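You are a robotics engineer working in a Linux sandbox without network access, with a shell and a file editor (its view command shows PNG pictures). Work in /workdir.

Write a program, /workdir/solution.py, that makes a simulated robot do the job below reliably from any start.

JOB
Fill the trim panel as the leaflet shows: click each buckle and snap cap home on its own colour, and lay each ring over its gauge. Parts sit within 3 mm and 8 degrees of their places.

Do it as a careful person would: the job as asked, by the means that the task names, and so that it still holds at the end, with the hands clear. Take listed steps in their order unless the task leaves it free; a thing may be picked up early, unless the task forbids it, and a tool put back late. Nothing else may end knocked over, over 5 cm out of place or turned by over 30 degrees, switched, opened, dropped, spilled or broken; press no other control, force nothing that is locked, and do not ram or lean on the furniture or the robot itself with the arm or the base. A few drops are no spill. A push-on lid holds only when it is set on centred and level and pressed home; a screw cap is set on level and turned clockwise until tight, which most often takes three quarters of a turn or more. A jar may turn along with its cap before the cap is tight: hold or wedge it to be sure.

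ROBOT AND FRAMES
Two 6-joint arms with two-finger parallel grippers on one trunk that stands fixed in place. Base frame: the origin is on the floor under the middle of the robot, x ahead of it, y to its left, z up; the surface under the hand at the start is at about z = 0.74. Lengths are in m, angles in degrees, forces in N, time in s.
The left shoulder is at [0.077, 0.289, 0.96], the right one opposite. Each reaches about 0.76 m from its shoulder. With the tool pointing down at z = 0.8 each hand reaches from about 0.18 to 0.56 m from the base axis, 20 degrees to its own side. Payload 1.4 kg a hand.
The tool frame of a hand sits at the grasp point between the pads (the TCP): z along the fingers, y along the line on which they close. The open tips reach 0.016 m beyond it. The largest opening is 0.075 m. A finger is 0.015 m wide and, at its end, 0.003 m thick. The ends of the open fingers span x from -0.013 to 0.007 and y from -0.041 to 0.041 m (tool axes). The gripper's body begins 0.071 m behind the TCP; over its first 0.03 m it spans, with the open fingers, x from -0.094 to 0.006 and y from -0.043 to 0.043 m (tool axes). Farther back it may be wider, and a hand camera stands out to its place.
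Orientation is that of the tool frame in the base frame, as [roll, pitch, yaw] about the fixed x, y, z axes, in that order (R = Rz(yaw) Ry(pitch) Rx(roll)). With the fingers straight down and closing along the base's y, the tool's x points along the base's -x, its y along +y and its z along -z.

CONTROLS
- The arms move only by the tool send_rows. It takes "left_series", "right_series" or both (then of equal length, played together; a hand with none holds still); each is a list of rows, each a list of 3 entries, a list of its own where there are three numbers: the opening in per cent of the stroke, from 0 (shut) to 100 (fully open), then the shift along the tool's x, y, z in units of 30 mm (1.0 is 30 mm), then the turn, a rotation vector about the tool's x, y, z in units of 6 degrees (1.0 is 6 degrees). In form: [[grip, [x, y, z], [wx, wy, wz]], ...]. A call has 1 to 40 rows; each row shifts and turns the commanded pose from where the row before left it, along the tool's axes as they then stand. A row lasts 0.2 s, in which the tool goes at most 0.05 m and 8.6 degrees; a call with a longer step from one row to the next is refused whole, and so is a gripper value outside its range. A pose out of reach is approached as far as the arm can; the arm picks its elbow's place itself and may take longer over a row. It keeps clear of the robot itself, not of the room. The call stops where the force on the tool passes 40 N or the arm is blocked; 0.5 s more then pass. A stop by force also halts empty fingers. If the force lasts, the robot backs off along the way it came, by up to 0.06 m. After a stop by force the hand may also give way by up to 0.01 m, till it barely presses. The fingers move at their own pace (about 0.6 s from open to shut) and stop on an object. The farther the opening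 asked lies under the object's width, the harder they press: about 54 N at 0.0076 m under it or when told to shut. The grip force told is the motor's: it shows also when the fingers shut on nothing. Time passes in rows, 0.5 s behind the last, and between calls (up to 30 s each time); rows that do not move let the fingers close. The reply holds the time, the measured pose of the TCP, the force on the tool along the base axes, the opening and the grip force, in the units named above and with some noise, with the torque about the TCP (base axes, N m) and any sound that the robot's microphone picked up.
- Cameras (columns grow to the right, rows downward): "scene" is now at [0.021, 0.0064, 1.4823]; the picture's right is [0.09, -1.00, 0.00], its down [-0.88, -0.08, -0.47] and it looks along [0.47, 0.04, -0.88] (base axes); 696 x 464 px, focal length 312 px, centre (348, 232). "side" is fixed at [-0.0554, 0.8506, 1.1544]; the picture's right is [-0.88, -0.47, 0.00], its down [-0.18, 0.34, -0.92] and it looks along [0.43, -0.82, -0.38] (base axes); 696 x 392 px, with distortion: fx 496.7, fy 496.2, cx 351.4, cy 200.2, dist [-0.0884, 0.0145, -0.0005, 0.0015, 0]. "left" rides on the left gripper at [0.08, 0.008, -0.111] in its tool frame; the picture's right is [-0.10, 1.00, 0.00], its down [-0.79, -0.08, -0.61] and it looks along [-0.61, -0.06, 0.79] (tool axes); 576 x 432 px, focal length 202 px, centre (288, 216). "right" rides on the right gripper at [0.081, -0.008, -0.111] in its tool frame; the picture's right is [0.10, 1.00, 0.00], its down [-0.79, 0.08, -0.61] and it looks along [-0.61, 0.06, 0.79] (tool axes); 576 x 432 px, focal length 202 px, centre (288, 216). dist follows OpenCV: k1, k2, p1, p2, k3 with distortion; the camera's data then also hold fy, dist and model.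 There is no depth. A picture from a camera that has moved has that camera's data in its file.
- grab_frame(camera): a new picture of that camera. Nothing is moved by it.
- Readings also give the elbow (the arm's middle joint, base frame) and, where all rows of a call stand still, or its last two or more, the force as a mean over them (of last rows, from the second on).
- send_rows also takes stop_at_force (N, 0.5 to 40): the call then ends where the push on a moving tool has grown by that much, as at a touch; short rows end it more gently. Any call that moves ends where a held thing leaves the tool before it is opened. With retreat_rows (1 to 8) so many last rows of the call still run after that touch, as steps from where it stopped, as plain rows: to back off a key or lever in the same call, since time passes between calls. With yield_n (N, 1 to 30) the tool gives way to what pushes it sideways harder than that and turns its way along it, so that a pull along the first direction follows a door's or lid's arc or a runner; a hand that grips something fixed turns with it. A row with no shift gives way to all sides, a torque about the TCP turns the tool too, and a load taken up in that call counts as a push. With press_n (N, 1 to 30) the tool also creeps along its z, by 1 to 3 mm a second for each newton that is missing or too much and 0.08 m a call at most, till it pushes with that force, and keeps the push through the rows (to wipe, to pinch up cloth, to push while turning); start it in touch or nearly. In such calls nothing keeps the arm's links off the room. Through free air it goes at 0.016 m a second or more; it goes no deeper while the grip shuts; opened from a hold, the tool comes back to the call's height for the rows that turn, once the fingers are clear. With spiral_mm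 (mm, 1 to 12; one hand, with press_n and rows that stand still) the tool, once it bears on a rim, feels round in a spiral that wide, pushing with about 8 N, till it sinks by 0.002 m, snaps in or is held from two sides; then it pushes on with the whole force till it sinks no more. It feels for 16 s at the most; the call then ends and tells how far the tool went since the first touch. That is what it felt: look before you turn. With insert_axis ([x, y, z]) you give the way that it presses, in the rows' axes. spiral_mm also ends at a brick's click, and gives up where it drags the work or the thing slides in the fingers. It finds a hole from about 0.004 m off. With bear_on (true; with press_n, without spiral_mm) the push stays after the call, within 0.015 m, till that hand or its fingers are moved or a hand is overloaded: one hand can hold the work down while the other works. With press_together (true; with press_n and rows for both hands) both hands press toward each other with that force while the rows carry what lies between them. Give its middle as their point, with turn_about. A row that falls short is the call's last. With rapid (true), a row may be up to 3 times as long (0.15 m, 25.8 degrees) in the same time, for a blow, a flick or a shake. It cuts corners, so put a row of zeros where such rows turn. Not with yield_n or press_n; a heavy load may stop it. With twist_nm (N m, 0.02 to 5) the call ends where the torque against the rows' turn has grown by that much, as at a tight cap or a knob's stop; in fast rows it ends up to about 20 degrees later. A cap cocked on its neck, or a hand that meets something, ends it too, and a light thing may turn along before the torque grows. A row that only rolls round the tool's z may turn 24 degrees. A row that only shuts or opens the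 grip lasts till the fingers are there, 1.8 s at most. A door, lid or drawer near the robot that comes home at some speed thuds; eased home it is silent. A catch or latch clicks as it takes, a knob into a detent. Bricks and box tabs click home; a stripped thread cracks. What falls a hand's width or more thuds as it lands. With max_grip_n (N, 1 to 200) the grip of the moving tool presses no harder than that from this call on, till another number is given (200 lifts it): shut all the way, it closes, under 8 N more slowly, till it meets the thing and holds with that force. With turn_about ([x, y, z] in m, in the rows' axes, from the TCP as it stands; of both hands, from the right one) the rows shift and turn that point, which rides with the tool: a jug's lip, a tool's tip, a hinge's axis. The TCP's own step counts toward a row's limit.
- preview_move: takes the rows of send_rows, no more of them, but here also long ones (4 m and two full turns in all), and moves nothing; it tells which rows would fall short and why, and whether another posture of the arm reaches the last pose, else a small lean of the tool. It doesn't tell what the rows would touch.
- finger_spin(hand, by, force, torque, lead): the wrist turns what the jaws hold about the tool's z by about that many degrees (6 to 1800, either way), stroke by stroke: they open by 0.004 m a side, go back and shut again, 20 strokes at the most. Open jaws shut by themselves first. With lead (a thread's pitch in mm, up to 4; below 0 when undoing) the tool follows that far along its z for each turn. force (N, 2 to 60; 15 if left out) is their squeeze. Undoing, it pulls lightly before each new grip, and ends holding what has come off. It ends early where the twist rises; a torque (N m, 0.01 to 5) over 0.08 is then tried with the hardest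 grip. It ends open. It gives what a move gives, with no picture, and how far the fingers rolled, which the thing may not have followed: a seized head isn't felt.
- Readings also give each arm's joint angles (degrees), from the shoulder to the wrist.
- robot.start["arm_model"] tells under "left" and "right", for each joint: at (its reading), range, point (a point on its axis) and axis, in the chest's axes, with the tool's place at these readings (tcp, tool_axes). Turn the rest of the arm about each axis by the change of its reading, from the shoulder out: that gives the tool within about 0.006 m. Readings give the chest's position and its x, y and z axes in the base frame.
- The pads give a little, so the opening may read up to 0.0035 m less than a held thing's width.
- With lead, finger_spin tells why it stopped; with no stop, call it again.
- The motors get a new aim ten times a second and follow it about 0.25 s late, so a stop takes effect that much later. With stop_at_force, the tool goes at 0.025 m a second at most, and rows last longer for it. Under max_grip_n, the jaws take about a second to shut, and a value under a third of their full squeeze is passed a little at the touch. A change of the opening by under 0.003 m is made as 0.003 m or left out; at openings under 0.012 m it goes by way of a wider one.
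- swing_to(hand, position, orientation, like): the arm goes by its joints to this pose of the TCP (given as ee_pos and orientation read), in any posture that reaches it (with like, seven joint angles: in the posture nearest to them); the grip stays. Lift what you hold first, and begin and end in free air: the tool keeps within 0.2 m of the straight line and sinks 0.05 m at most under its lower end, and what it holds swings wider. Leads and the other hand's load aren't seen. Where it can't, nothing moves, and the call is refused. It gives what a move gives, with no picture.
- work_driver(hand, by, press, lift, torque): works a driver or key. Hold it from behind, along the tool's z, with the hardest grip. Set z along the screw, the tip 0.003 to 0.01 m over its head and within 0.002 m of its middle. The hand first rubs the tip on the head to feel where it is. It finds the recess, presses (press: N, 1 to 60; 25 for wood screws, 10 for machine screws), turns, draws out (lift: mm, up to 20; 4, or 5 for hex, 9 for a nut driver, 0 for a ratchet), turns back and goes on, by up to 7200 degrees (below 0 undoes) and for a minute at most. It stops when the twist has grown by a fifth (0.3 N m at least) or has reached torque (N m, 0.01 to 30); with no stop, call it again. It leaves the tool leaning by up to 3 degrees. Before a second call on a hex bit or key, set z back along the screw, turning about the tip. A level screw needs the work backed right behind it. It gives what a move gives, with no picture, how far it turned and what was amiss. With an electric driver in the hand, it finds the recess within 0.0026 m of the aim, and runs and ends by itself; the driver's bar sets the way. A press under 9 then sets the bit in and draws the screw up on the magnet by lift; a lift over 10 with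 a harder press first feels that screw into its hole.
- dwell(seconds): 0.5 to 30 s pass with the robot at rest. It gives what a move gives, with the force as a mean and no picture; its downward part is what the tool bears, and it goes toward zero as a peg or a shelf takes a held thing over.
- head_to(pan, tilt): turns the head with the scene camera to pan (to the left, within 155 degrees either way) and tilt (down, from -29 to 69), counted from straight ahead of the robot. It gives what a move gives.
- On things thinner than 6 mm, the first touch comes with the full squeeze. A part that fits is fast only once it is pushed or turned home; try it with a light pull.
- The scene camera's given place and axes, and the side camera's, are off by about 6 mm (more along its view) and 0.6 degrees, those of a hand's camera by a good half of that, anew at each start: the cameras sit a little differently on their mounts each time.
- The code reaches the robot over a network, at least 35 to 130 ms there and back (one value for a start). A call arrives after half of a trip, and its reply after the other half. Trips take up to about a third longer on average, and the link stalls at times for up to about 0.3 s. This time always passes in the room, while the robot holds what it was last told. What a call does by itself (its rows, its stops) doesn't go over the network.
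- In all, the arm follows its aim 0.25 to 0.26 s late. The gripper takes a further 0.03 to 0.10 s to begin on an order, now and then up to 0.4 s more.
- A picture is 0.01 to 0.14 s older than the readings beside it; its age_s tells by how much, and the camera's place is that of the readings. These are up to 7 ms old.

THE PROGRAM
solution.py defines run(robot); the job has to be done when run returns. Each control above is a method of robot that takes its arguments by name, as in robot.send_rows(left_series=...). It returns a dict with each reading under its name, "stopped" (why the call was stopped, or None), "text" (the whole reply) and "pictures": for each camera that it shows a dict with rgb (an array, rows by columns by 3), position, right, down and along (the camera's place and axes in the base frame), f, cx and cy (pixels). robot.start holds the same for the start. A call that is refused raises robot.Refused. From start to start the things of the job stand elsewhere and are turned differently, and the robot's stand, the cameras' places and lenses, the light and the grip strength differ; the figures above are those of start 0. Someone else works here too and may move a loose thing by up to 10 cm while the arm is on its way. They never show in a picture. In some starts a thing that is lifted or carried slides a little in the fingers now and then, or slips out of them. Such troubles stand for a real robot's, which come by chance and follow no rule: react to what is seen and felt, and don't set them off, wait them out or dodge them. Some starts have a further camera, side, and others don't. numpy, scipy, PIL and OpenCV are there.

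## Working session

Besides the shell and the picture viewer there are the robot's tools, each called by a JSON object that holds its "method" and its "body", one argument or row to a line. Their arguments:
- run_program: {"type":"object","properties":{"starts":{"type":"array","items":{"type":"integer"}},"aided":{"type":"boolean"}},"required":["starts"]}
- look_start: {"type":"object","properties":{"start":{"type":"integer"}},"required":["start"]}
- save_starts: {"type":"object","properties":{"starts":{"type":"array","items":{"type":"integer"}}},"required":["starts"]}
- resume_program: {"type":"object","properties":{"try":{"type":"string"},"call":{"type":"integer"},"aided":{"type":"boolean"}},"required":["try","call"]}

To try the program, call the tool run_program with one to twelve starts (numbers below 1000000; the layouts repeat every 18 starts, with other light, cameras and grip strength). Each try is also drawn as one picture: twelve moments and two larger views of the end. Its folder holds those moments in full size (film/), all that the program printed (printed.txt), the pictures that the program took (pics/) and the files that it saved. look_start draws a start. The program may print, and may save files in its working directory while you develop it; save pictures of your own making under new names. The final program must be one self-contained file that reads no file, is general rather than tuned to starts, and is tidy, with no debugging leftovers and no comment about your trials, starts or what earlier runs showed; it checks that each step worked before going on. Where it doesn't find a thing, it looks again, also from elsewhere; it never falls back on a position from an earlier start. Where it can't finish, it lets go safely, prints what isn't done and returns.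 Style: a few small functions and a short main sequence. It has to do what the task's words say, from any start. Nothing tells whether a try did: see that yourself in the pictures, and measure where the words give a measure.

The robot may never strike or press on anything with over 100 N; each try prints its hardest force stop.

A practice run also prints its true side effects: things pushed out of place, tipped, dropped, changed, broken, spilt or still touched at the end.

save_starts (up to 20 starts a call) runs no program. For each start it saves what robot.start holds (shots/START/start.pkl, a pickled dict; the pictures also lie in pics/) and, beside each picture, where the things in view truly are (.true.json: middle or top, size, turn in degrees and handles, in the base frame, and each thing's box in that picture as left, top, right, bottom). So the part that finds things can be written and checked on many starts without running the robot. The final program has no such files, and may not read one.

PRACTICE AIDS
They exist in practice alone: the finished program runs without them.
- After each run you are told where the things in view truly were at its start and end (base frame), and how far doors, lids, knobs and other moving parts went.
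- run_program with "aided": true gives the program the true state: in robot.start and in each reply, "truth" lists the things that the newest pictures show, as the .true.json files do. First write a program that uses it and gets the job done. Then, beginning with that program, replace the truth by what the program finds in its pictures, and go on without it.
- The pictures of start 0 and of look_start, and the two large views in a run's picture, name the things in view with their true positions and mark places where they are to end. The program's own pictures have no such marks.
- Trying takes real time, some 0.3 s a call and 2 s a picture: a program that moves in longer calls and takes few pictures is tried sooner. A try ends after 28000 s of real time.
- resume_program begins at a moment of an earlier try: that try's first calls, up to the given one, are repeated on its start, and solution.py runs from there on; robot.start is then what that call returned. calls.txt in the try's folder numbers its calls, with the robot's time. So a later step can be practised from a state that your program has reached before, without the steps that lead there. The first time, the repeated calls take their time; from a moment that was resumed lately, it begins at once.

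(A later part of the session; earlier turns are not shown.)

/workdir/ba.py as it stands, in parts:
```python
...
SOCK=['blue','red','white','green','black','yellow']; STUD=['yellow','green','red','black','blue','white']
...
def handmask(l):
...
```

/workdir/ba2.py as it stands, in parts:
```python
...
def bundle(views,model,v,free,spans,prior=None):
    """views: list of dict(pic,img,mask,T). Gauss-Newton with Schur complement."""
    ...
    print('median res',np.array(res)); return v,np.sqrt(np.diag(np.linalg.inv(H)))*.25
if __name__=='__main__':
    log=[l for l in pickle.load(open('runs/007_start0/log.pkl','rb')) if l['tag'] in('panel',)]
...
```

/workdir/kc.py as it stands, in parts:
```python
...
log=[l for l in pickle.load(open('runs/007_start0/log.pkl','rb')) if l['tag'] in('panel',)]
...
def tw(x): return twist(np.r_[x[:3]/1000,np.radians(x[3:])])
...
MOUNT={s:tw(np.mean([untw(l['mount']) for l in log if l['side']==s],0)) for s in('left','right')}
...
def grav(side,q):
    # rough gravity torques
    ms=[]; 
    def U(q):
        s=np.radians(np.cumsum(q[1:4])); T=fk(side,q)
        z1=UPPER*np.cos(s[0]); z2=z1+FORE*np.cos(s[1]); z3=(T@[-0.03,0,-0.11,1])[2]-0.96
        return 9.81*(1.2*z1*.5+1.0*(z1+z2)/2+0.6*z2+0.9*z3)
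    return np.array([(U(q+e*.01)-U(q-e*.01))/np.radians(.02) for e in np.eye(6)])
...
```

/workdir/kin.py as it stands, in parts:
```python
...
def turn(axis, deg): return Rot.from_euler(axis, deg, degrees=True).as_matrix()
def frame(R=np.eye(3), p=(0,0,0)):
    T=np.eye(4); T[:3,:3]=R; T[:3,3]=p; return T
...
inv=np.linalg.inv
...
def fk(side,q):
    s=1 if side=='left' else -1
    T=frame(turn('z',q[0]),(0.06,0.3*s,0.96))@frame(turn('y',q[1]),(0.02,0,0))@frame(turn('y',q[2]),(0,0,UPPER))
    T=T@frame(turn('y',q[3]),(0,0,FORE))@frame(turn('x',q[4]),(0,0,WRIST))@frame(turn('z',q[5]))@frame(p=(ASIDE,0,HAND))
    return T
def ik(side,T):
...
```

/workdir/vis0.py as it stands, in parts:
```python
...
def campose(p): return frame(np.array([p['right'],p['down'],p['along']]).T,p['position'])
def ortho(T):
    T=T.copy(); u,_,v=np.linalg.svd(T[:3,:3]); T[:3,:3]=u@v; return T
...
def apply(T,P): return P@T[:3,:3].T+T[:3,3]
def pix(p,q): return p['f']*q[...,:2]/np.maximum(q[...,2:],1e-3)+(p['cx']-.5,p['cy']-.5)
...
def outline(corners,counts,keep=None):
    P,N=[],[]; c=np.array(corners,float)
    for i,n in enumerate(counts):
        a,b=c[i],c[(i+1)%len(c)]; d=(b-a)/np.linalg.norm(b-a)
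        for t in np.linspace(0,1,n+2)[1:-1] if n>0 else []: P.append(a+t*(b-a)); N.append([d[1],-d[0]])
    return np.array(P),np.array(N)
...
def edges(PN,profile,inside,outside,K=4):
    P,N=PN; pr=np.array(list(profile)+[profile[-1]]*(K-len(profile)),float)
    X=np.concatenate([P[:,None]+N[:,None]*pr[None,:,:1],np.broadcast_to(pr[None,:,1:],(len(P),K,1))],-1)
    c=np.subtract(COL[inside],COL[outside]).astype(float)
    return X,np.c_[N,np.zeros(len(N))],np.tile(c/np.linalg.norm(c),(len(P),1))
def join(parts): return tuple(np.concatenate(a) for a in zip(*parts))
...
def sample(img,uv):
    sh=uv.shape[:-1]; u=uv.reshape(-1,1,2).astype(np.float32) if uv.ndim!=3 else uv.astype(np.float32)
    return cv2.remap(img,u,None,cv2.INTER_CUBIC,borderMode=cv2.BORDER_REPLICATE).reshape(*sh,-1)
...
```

View /workdir/v/a.png

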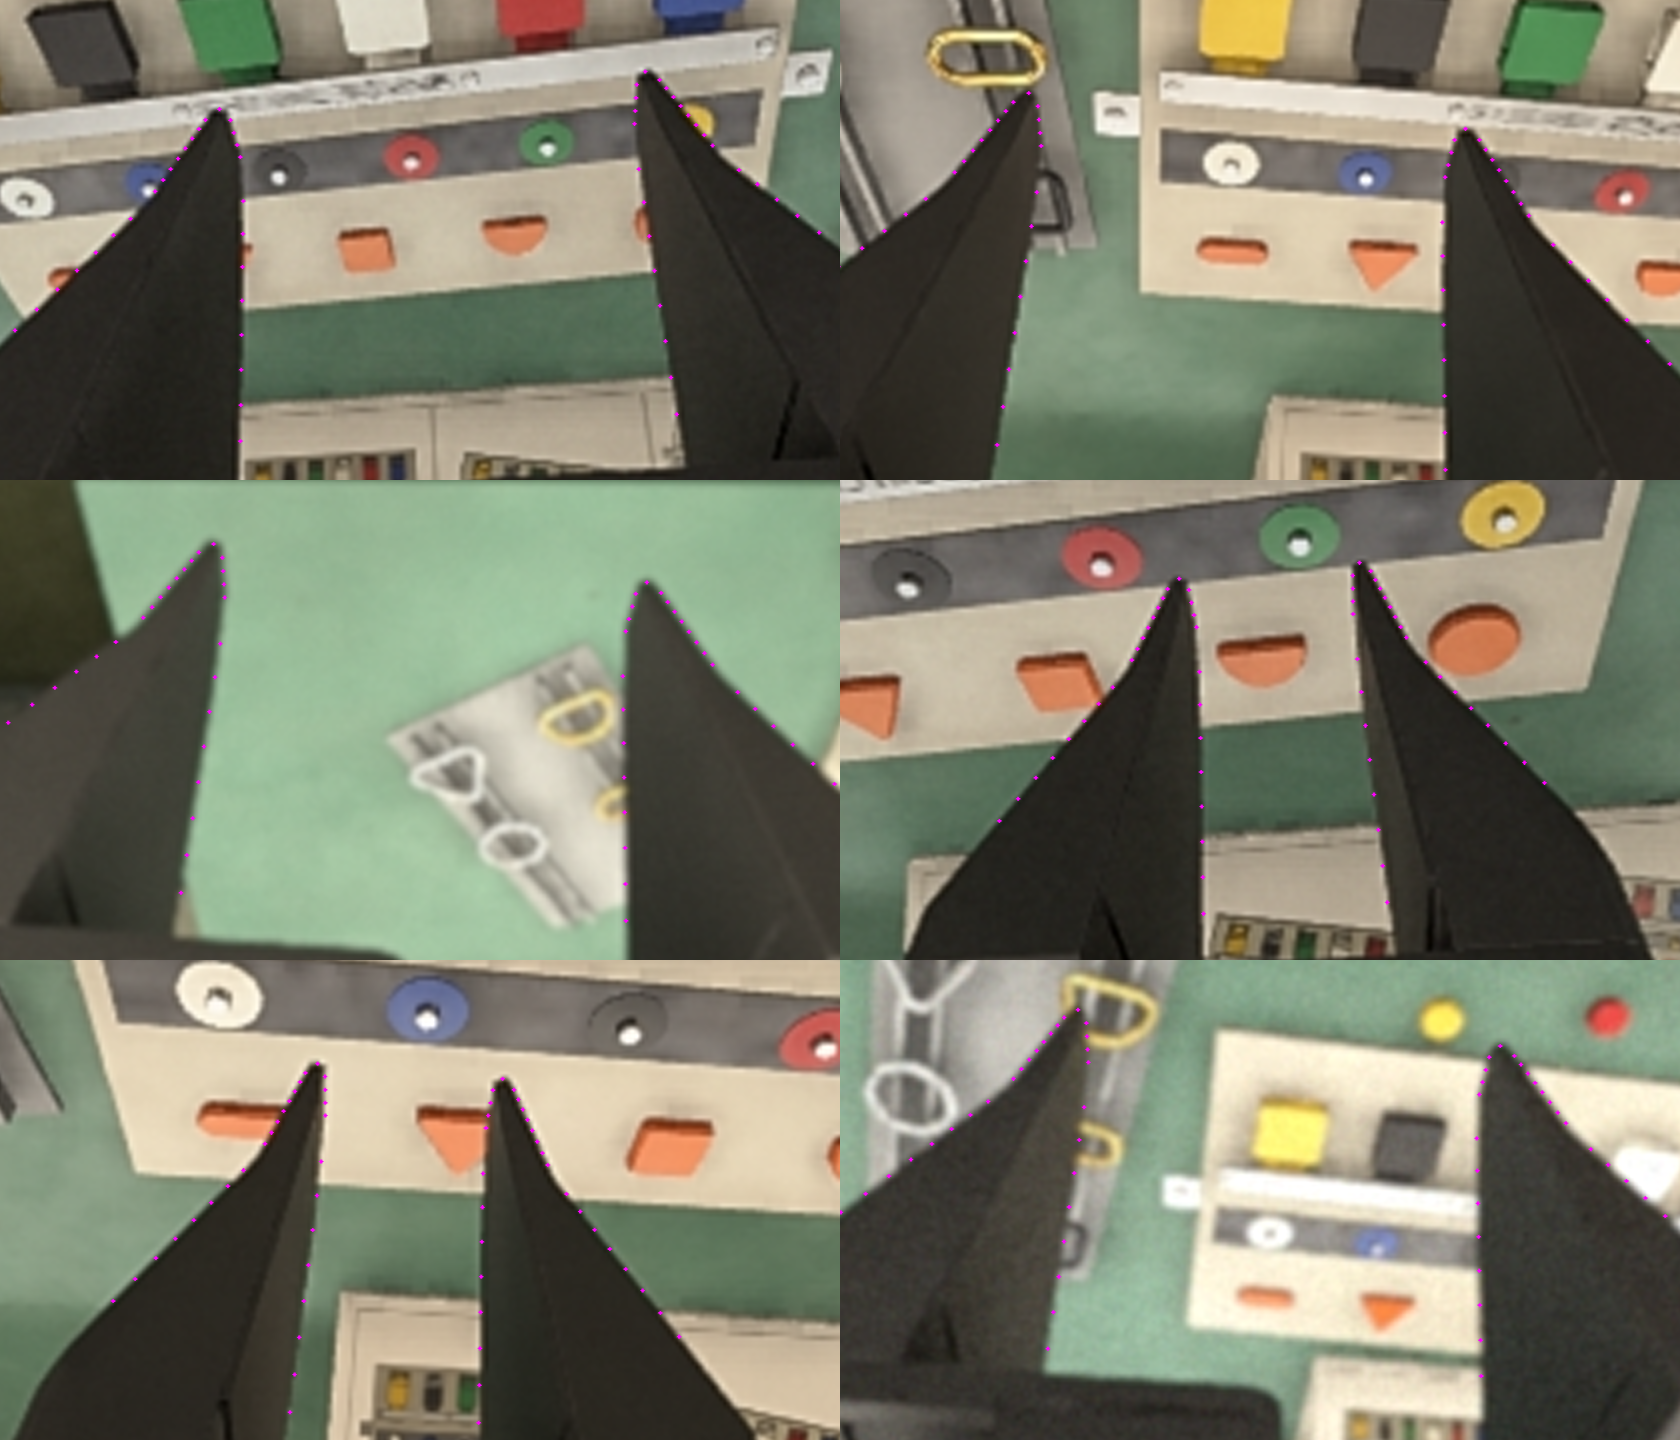

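```bash
cd /workdir; cat > kc2.py <<'EOF'
exec(open('kc.py').read().split('x=np.zeros(64)')[0])
x=np.zeros(64); x[:2]=446,53
mode=(1,1,0)
x=least_squares(res,x,args=(mode,),loss='soft_l1',max_nfev=8).x
print(x[:4])
full=pickle.load(open('runs/007_start0/log.pkl','rb')); cams={}
for i,l in enumerate(full):
    y=x[4:34] if l['side']=='left' else x[34:64]
    q=ik(l['side'],ortho(campose(l['pic']))@inv(MOUNT[l['side']])); qc=ik(l['side'],l['cmd'])
    dq=y[6:12]+y[12:18]*grav(l['side'],q)+y[18:24]*np.clip((qc-q)/.3,-1,1)
    cams[i]=fk(l['side'],q+dq)@MOUNT[l['side']]@tw(y[:6])
pickle.dump(cams,open('cams.pkl','wb'))
EOF
python3 kc2.py; cat > t2.py <<'EOF'
from vis0 import *
full=pickle.load(open('runs/007_start0/log.pkl','rb')); cams=pickle.load(open('cams.pkl','rb'))
def top(i,c,yaw,z,half=0.036,res=0.00015):
    a=np.arange(half,-half,-res); X,Y=np.meshgrid(a,a,indexing='ij')
    P=apply(frame(turn('z',yaw),(c[0],c[1],z)),np.stack([X,Y,X*0],-1))
    im=sample(np.ascontiguousarray(full[i]['pic']['rgb'][...,::-1]),pix(full[i]['pic'],apply(inv(cams[i]),P)))
    for m in range(-30,31,10):
        k=int(round((half-m/1000)/res))
        for m2 in range(-30,31,10):
            cv2.circle(im,(k,int(round((half-m2/1000)/res))),1,(255,0,255),-1)
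    return im
A=[top(27,(.313,.313),7,.752),top(31,(.39,.312),8,.752),top(32,(.39,.312),8,.752)]
B=[top(69,(.328,-.234),7,.757),top(70,(.41,-.224),7,.757),top(71,(.492,-.214),7,.757)]
C=[top(72,(.421,-.311),7,.757),top(73,(.343,-.321),7,.757),top(77,(.425,-.396),0,.75)]
cv2.imwrite('v/a.png',np.vstack([np.hstack(r) for r in (A,B,C)]))
EOF
python3 t2.py
```

```text
left [  80.07    7.6  -111.09  -28.51  -31.37   91.69] [0.16 0.21 0.13 0.05 0.05 0.03]
right [  80.42   -7.6  -111.69  -30.6   -27.73   81.  ] [0.27 0.19 0.2  0.04 0.04 0.03]
[446.    53.     0.     0.01]
```

View /workdir/v/a.png

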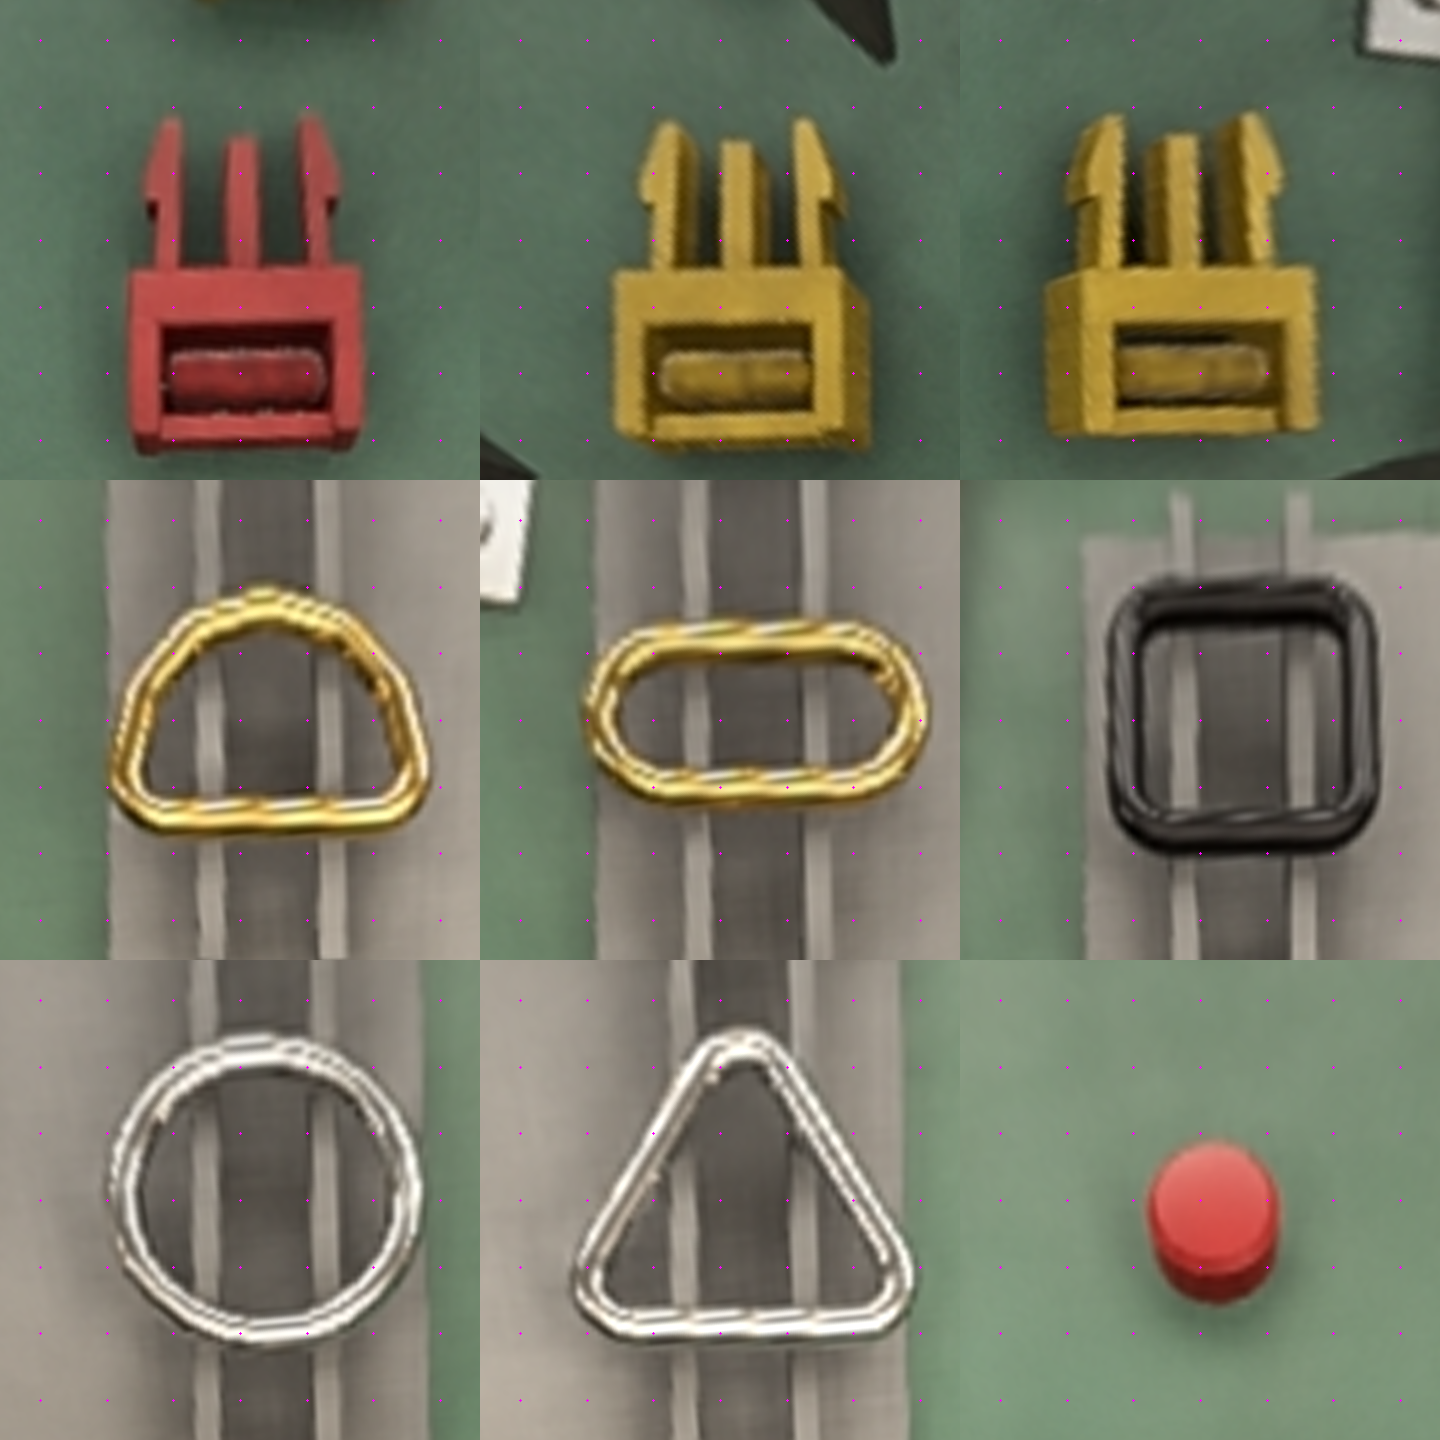

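```bash
cd /workdir; cat > ba3.py <<'EOF'
from ba2 import *
COL['dark']=(0,0,0)
par=dict(hx=117,hy=209.5,sx0=-81.6,sw=17.9,sz1=12,sp=66,dx=18.3,dr=13.2,dz=3,dp=66,kx0=2,kx1=34.5,ky=200.4,kz=1.4,kz0=0,
  gx=77.5,gp=80,gz=6.5,gr=16.8,sq=13.5,sqx=77.5,dx0=66.5,dcx=72,drr=16.3,tx0=65.5,tx1=101.4,tw=20.7,ox=77.5,ol=11.8,orr=6.9,gc=1.3,
  bx0=-26,bx1=-12,bz=12,pz=8,pr=2.5,sz0=1,**{f'x{i}':0 for i in range(1,6)},**{f'y{i}':0 for i in range(1,5)},**{f'z{i}':0 for i in range(1,6)})
COL['pin']=(200,200,200)
def model(v):
    a=dict(zip(par,np.array(v)/1000)); g=type('G',(),a)
    M=[edges(box(-g.hx,g.hx,-g.hy,g.hy,[20,30,20,30]),[(0,0)],'panel','table'),
       edges(box(g.kx0,g.kx1,-g.ky,g.ky,[3,30,3,30]),[(0,g.kz0),(0,g.kz)],'strip','panel')]
    for i in range(6):
        y=(2.5-i)*g.sp+a.get(f'y{i}',0); x=g.sx0+a.get(f'x{i}',0); z=g.sz1+a.get(f'z{i}',0)
        M.append(edges(box(x,x+.03,y-g.sw,y+g.sw,[6,0,6,6]),[(0,g.sz0),(0,z)],SOCK[i],'panel'))
        M.append(edges(box(x,x+.03,y-g.sw,y+g.sw,[0,0,0,6]),[(0,z)],SOCK[i],'dark'))
        M.append(edges(arc(g.dx,(2.5-i)*g.dp,g.dr,14),[(0,g.dz)],STUD[i],'strip'))
        if STUD[i] in('red','green','black','blue'): M.append(edges(arc(g.dx,(2.5-i)*g.dp,g.pr,6),[(0,g.pz)],'pin',STUD[i]))
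    pr=[(0,0),(0,g.gz-g.gc),(-g.gc,g.gz)]
    sh=[arc(g.gx,2*g.gp,g.gr,16),arc(g.dcx,g.gp,g.drr,10,-85,85),box(g.dx0,1,g.gp-.015,g.gp+.015,[0,0,0,6]),box(g.sqx-g.sq,g.sqx+g.sq,-g.sq,g.sq,[4]*4),
        outline([(g.tx0,-g.gp-g.tw),(g.tx1,-g.gp),(g.tx0,-g.gp+g.tw)],[4,4,4]),
        arc(g.ox,-2*g.gp+g.ol,g.orr,4,0,180),arc(g.ox,-2*g.gp-g.ol,g.orr,4,180,360),box(g.ox-g.orr,g.ox+g.orr,-2*g.gp-g.ol,-2*g.gp+g.ol,[0,4,0,4])]
    M+=[edges(s,pr,'orange','panel') for s in sh]
    return join(M)
if __name__=='__main__':
    log=[l for l in pickle.load(open('runs/007_start0/log.pkl','rb')) if l['tag'] in('panel',)]
    for l,T in zip(log,pickle.load(open('T1.pkl','rb'))[1]):
        l['img']=l['pic']['rgb'].astype(np.float32); l['mask']=handmask(l); l['T']=T@frame(p=(0,0,.0005))
    v=np.array(list(par.values()),float); names=list(par)
    free=[i for i,n in enumerate(names) if n not in('sp','bx0','bx1','bz')]
    v,sd=bundle(log,model,v,free,[3,3,3,2,2,2,2,1.5,1.5])
    print({n:round(float(a),2) for n,a in zip(names,v)}); print(sd)
    def top(l,c,z,hx=0.026,hy=.2,res=0.00023):
        X,Y=np.meshgrid(np.arange(hx,-hx,-res),np.arange(hy,-hy,-res),indexing='ij')
        return sample(np.ascontiguousarray(l['pic']['rgb'][...,::-1]),pix(l['pic'],apply(l['T'],np.stack([X+c,Y,X*0+z],-1))))
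    ims=[top(log[0],.0775,.0065),top(log[45],.0775,.0065),top(log[45],-.02,.012),top(log[30],-.02,.012),top(log[30],-.062,.012),top(log[35],-.062,.012)]
    for im in ims:
        for a in range(-20,21,10):
            for b in range(-200,200,10): cv2.circle(im,(int(round((200-b)/.23)),int(round((26-a)/.23))),1,(255,0,255),-1)
    cv2.imwrite('v/a.png',np.vstack(ims))
EOF
python3 ba3.py
```

```text
median res [0.14 0.11 0.12 0.1  0.11 0.09 0.14 0.13 0.13 0.11 0.15 0.08 0.12 0.08 0.09 0.14 0.16 0.12 0.1  0.11 0.11 0.11 0.1  0.11 0.15 0.08 0.16 0.14 0.15 0.11 0.17 0.22 0.12
 0.17 0.15 0.1  0.11 0.1  0.11 0.14 0.13 0.1  0.18 0.11 0.12 0.1  0.18 0.11 0.16 0.15 0.12 0.11]
{'hx': 117.09, 'hy': 209.5, 'sx0': -81.51, 'sw': 17.81, 'sz1': 12.05, 'sp': 66.0, 'dx': 18.37, 'dr': 13.23, 'dz': 2.97, 'dp': 66.1, 'kx0': 2.42, 'kx1': 34.23, 'ky': 200.03, 'kz': 1.91, 'kz0': 0.56, 'gx': 77.52, 'gp': 80.12, 'gz': 6.56, 'gr': 16.79, 'sq': 13.53, 'sqx': 77.48, 'dx0': 66.59, 'dcx': 73.04, 'drr': 15.77, 'tx0': 65.58, 'tx1': 101.47, 'tw': 20.68, 'ox': 77.51, 'ol': 11.81, 'orr': 6.89, 'gc': 1.38, 'bx0': -26.0, 'bx1': -12.0, 'bz': 12.0, 'pz': 8.14, 'pr': 3.13, 'sz0': 1.02, 'x1': -0.0, 'x2': -0.05, 'x3': -0.06, 'x4': 0.04, 'x5': -0.16, 'y1': -0.01, 'y2': -0.02, 'y3': -0.04, 'y4': -0.06, 'z1': -0.09, 'z2': 0.09, 'z3': 0.01, 'z4': -0.01, 'z5': -0.43}
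[0.02 0.03 0.03 0.01 0.04 0.02 0.01 0.02 0.01 0.02 0.02 0.03 0.03 0.03 0.03 0.01 0.06 0.02 0.02 0.03 0.03 0.08 0.05 0.03 0.1  0.06 0.03 0.03 0.02 0.07 0.02 0.01 0.03
 0.02 0.02 0.02 0.02 0.03 0.02 0.02 0.02 0.02 0.04 0.04 0.04 0.04 0.04]
```

View /workdir/v/a.png

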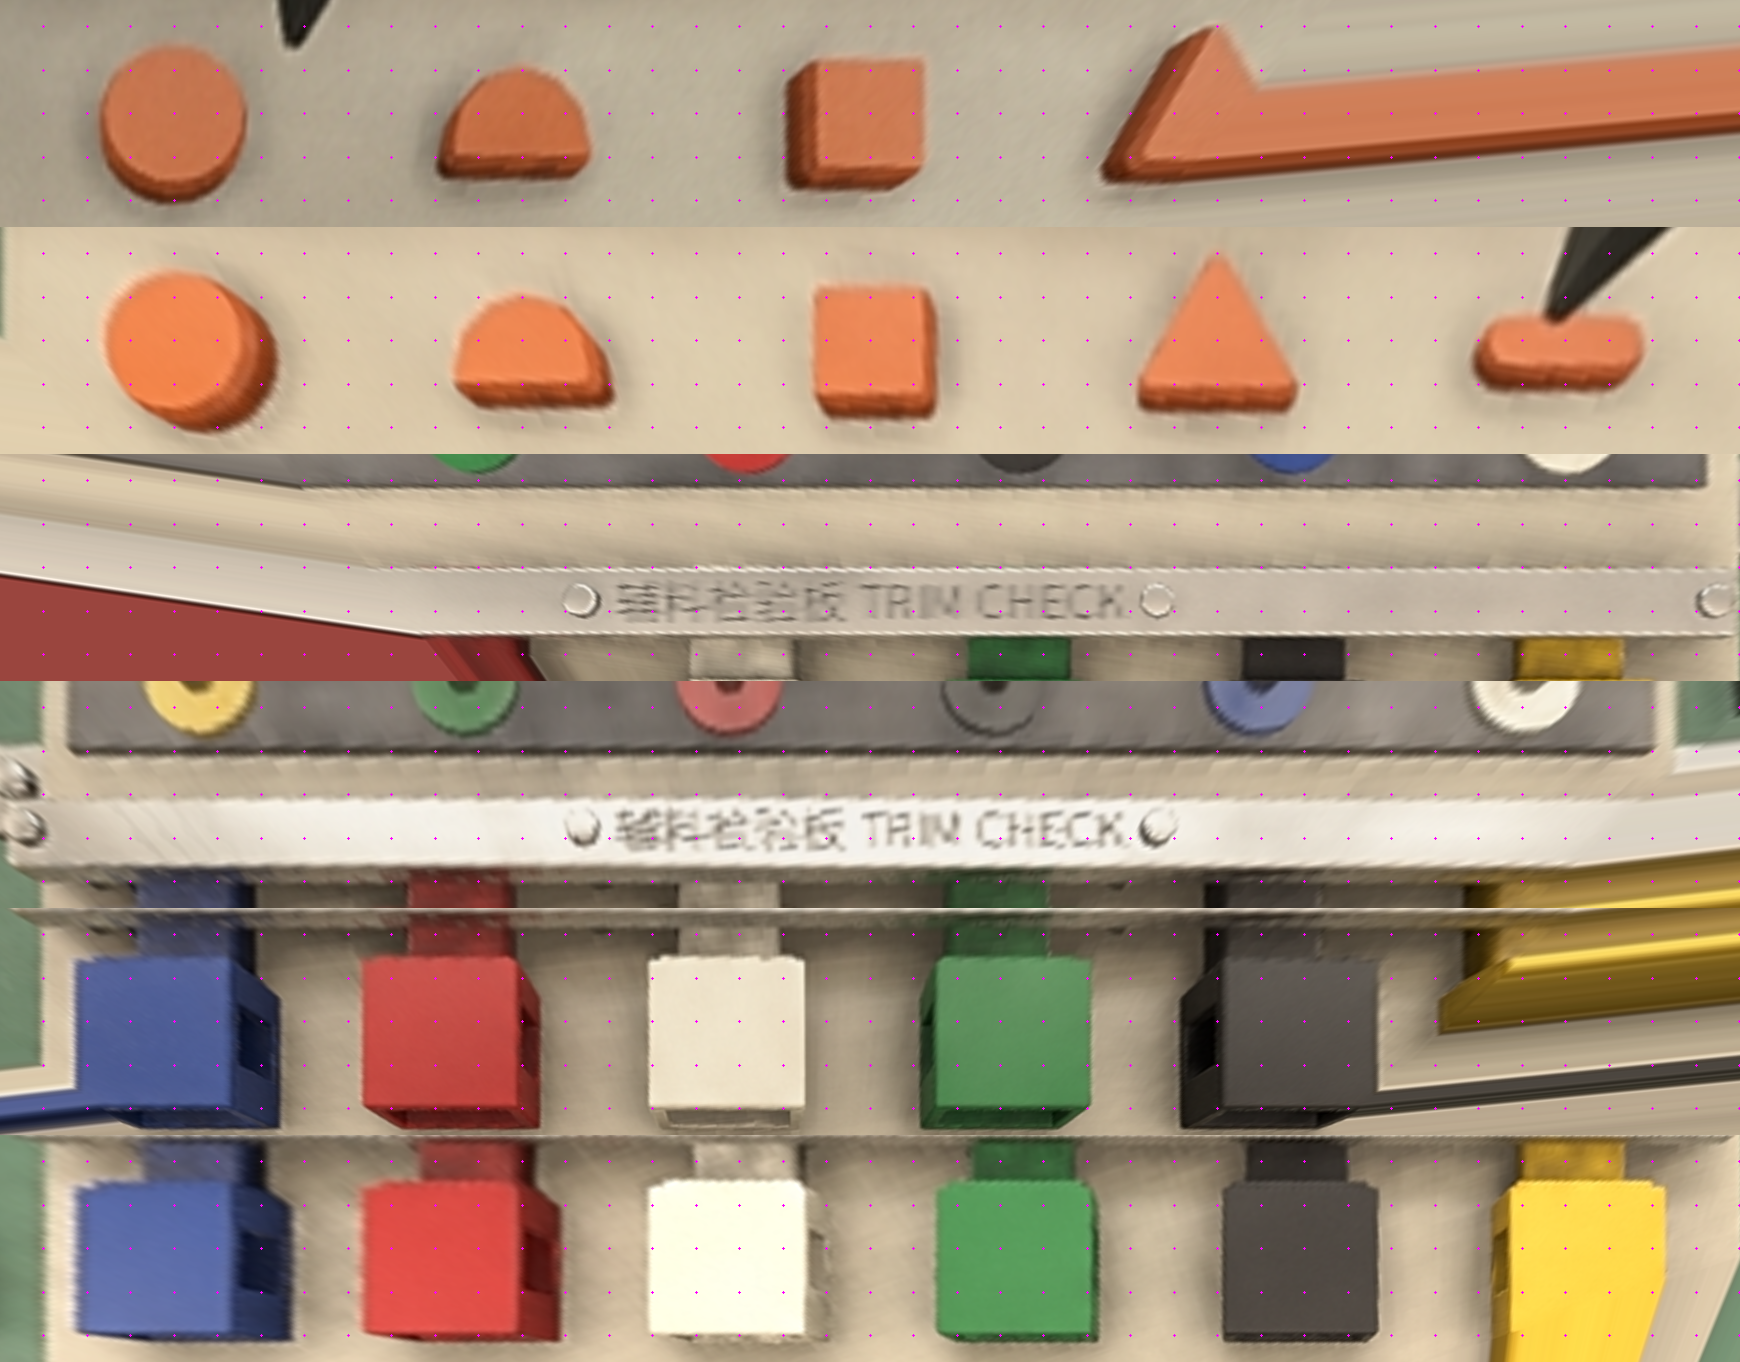

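```bash
cd /workdir && ls -la && cat kin.py && cat vis0.py
```

```text
total 144
drwxr-xr-x  7 agent agent  4096 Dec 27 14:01 .
drwxr-xr-x 22 root  root   4096 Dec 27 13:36 ..
-rw-r--r--  1 agent agent  8442 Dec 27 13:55 T0.pkl
-rw-r--r--  1 agent agent  8741 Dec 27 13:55 T1.pkl
-rw-r--r--  1 agent agent  4017 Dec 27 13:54 ba.py
-rw-r--r--  1 agent agent  2203 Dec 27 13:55 ba2.py
-rw-r--r--  1 agent agent  2876 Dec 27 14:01 ba3.py
-rw-r--r--  1 agent agent 13730 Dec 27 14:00 cams.pkl
-rw-r--r--  1 agent agent  1003 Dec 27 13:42 e1.py
-rw-r--r--  1 agent agent  1239 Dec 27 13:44 e2.py
-rw-r--r--  1 agent agent  1201 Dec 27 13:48 e3.py
-rw-r--r--  1 agent agent  1875 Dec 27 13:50 e4.py
-rw-r--r--  1 agent agent  3299 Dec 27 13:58 fing.py
-rw-r--r--  1 agent agent  2409 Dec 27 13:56 kc.py
-rw-r--r--  1 agent agent   581 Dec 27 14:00 kc2.py
-rw-r--r--  1 agent agent  2462 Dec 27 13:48 kin.py
-rw-r--r--  1 agent agent  1220 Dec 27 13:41 lib0.py
drwxr-xr-x  2 agent agent  4096 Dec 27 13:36 pics
-rw-r--r--  1 agent agent  1166 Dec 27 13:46 rect.py
drwxr-xr-x  8 agent agent  4096 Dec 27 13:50 runs
drwxr-xr-x 20 agent agent  4096 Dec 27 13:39 shots
-rw-r--r--  1 agent agent  4337 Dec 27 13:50 solution.py
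drwxr-xr-x  3 agent agent  4096 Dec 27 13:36 start0
-rw-r--r--  1 agent agent   786 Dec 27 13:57 t1.py
-rw-r--r--  1 agent agent   932 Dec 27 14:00 t2.py
drwxr-xr-x  2 agent agent  4096 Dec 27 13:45 v
-rw-r--r--  1 agent agent  3102 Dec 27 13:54 vis0.py
-rw-r--r--  1 agent agent   308 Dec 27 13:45 z.py
import numpy as np, pickle, time
from scipy.spatial.transform import Rotation as Rot
DOWN = np.diag([-1.0, 1.0, -1.0])
def turn(axis, deg): return Rot.from_euler(axis, deg, degrees=True).as_matrix()
def frame(R=np.eye(3), p=(0,0,0)):
    T=np.eye(4); T[:3,:3]=R; T[:3,3]=p; return T
def tool(p,yaw=0,tilt=0,roll=0): return frame(turn('z',yaw)@turn('y',-tilt)@DOWN@turn('z',roll),p)
inv=np.linalg.inv
UPPER,FORE,BEND,WRIST,HAND,ASIDE=0.264,0.25224,13.72,0.074,0.1663,0.0440
def fk(side,q):
    s=1 if side=='left' else -1
    T=frame(turn('z',q[0]),(0.06,0.3*s,0.96))@frame(turn('y',q[1]),(0.02,0,0))@frame(turn('y',q[2]),(0,0,UPPER))
    T=T@frame(turn('y',q[3]),(0,0,FORE))@frame(turn('x',q[4]),(0,0,WRIST))@frame(turn('z',q[5]))@frame(p=(ASIDE,0,HAND))
    return T
def ik(side,T):
    s=1 if side=='left' else -1
    w=(T@[-ASIDE,0,-HAND,1])[:3]-(0.06,0.3*s,0.96)
    a=np.degrees(np.arctan2(w[1],w[0])); A=turn('z',-a)
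    w=A@w; z=A@T[:3,2]
    pitch=np.arctan2(z[0],z[2])%(2*np.pi); q4=-np.degrees(np.arcsin(z[1]))
    r,h=w[0]-0.02-WRIST*np.sin(pitch),w[2]-WRIST*np.cos(pitch)
    c=(r*r+h*h-UPPER**2-FORE**2)/(2*UPPER*FORE)
    if abs(c)>1: return None
    e=np.arccos(c); sh=np.arctan2(r,h)-np.arctan2(FORE*np.sin(e),UPPER+FORE*c)
    x=(turn('y',np.degrees(pitch))@turn('x',q4)).T@A@T[:3,0]
    return np.array([a,*np.degrees([sh,e,pitch-sh-e]),q4,np.degrees(np.arctan2(x[1],x[0]))])
def readpose(r,side): return frame(Rot.from_euler('xyz',r[side+'_orientation'],degrees=True).as_matrix(),r[side+'_ee_pos'])
def rows_between(A,B,grip,step=0.04,deg=7.5):
    w=Rot.from_matrix(A[:3,:3].T@B[:3,:3]).as_rotvec(); d=B[:3,3]-A[:3,3]
    n=max(1,int(np.ceil(max(np.linalg.norm(d)/step,np.degrees(np.linalg.norm(w))/deg))))
    return [[grip,((A[:3,:3]@Rot.from_rotvec(w*i/n).as_matrix()).T@d/n/0.03).tolist(),(np.degrees(w)/n/6).tolist()] for i in range(n)]
class Arm:
    def __init__(s,robot,side):
        s.robot,s.side,s.r,s.grip=robot,side,robot.start,100
        s.cmd=s.pose()
    def pose(s): return readpose(s.r,s.side)
    def go(s,T,step=0.04,hold=0,**k):
        assert ik(s.side,T) is not None
        rows=rows_between(s.cmd,T,s.grip,step)+[[s.grip,[0,0,0],[0,0,0]]]*hold
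        s.r=s.robot.send_rows(**{s.side+'_series':rows},**k); s.cmd=T
        if s.r['stopped']: s.cmd=s.pose(); print(s.r['stopped'])
        if 'out of reach' in s.r['text']: print('OUT OF REACH')
        return s.r
def save(name,obj): pickle.dump(obj,open(name,'wb'))
import numpy as np, cv2
from kin import *
from scipy.ndimage import map_coordinates
def campose(p): return frame(np.array([p['right'],p['down'],p['along']]).T,p['position'])
def ortho(T):
    T=T.copy(); u,_,v=np.linalg.svd(T[:3,:3]); T[:3,:3]=u@v; return T
def twist(x): return frame(Rot.from_rotvec(x[3:6]).as_matrix(),x[:3])
def apply(T,P): return P@T[:3,:3].T+T[:3,3]
def pix(p,q): return p['f']*q[...,:2]/np.maximum(q[...,2:],1e-3)+(p['cx']-.5,p['cy']-.5)
COL=dict(blue=(45,60,115),red=(150,40,40),white=(200,200,180),green=(50,115,60),black=(55,52,52),yellow=(185,155,45),orange=(200,110,65),panel=(175,165,145),table=(95,125,100),strip=(100,98,100))
def outline(corners,counts,keep=None):
    P,N=[],[]; c=np.array(corners,float)
    for i,n in enumerate(counts):
        a,b=c[i],c[(i+1)%len(c)]; d=(b-a)/np.linalg.norm(b-a)
        for t in np.linspace(0,1,n+2)[1:-1] if n>0 else []: P.append(a+t*(b-a)); N.append([d[1],-d[0]])
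    return np.array(P),np.array(N)
def box(x0,x1,y0,y1,counts): return outline([(x0,y0),(x1,y0),(x1,y1),(x0,y1)],counts)
def arc(x,y,r,n,a0=0,a1=360):
    a=np.radians(a0+(a1-a0)*(np.arange(n)+.5)/n); N=np.c_[np.cos(a),np.sin(a)]
    return N*r+(x,y),N
def edges(PN,profile,inside,outside,K=4):
    P,N=PN; pr=np.array(list(profile)+[profile[-1]]*(K-len(profile)),float)
    X=np.concatenate([P[:,None]+N[:,None]*pr[None,:,:1],np.broadcast_to(pr[None,:,1:],(len(P),K,1))],-1)
    c=np.subtract(COL[inside],COL[outside]).astype(float)
    return X,np.c_[N,np.zeros(len(N))],np.tile(c/np.linalg.norm(c),(len(P),1))
def join(parts): return tuple(np.concatenate(a) for a in zip(*parts))
def silhouette(p,model,T):
    """T: model->camera. returns chosen model points, pixel, image normal"""
    X,N,C=model[:3]
    q=apply(T,X); t=np.cross([0,0,1],N)@T[:3,:3].T if len(model)<4 else model[3]@T[:3,:3].T
    m=np.cross(q[:,0],t); m*=np.sign((m*(N@T[:3,:3].T)).sum(1))[:,None]
    k=np.einsum('nkj,nj->nk',q,m).argmax(1); i=np.arange(len(X))
    n=m[:,:2]/np.linalg.norm(m[:,:2],axis=1,keepdims=True)
    return k,q[i,k],n
def sample(img,uv):
    sh=uv.shape[:-1]; u=uv.reshape(-1,1,2).astype(np.float32) if uv.ndim!=3 else uv.astype(np.float32)
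    return cv2.remap(img,u,None,cv2.INTER_CUBIC,borderMode=cv2.BORDER_REPLICATE).reshape(*sh,-1)
def search(img,uv,n,C,span,mask=None):
    s=np.arange(-span-.5,span+.51,0.25); t=np.c_[-n[:,1],n[:,0]]
    prof=sum(sample(img,(uv+t*o)[:,None]+n[:,None]*s[None,:,None]) for o in (-1,0,1))/3
    v=np.einsum('nsc,nc->ns',prof,C); g=v[:,:-4]-v[:,4:]; s=s[2:-2]
    g=cv2.GaussianBlur(g,(7,1),1.3)
    k=(g*np.exp(-.5*(s/span)**2)).argmax(1); i=np.arange(len(k))
    for _ in range(3):
        k=np.clip(k,1,len(s)-2); k=k+(g[i,k+1]>g[i,k])*1-(g[i,k-1]>g[i,k])*1
    ok=(k>0)&(k<len(s)-1); k=np.clip(k,1,len(s)-2)
    a,b,c=g[i,k-1],g[i,k],g[i,k+1]
    d=s[k]+0.25*np.clip(0.5*(a-c)/np.minimum(a-2*b+c,-1e-6),-1,1)
    h,w=img.shape[:2]; ok&=(uv[:,0]>4)&(uv[:,0]<w-5)&(uv[:,1]>4)&(uv[:,1]<h-5)
    if mask is not None: ok&=~mask[np.clip(uv[:,1].astype(int),0,h-1),np.clip(uv[:,0].astype(int),0,w-1)]
    return d,np.where(ok,b,0)
```

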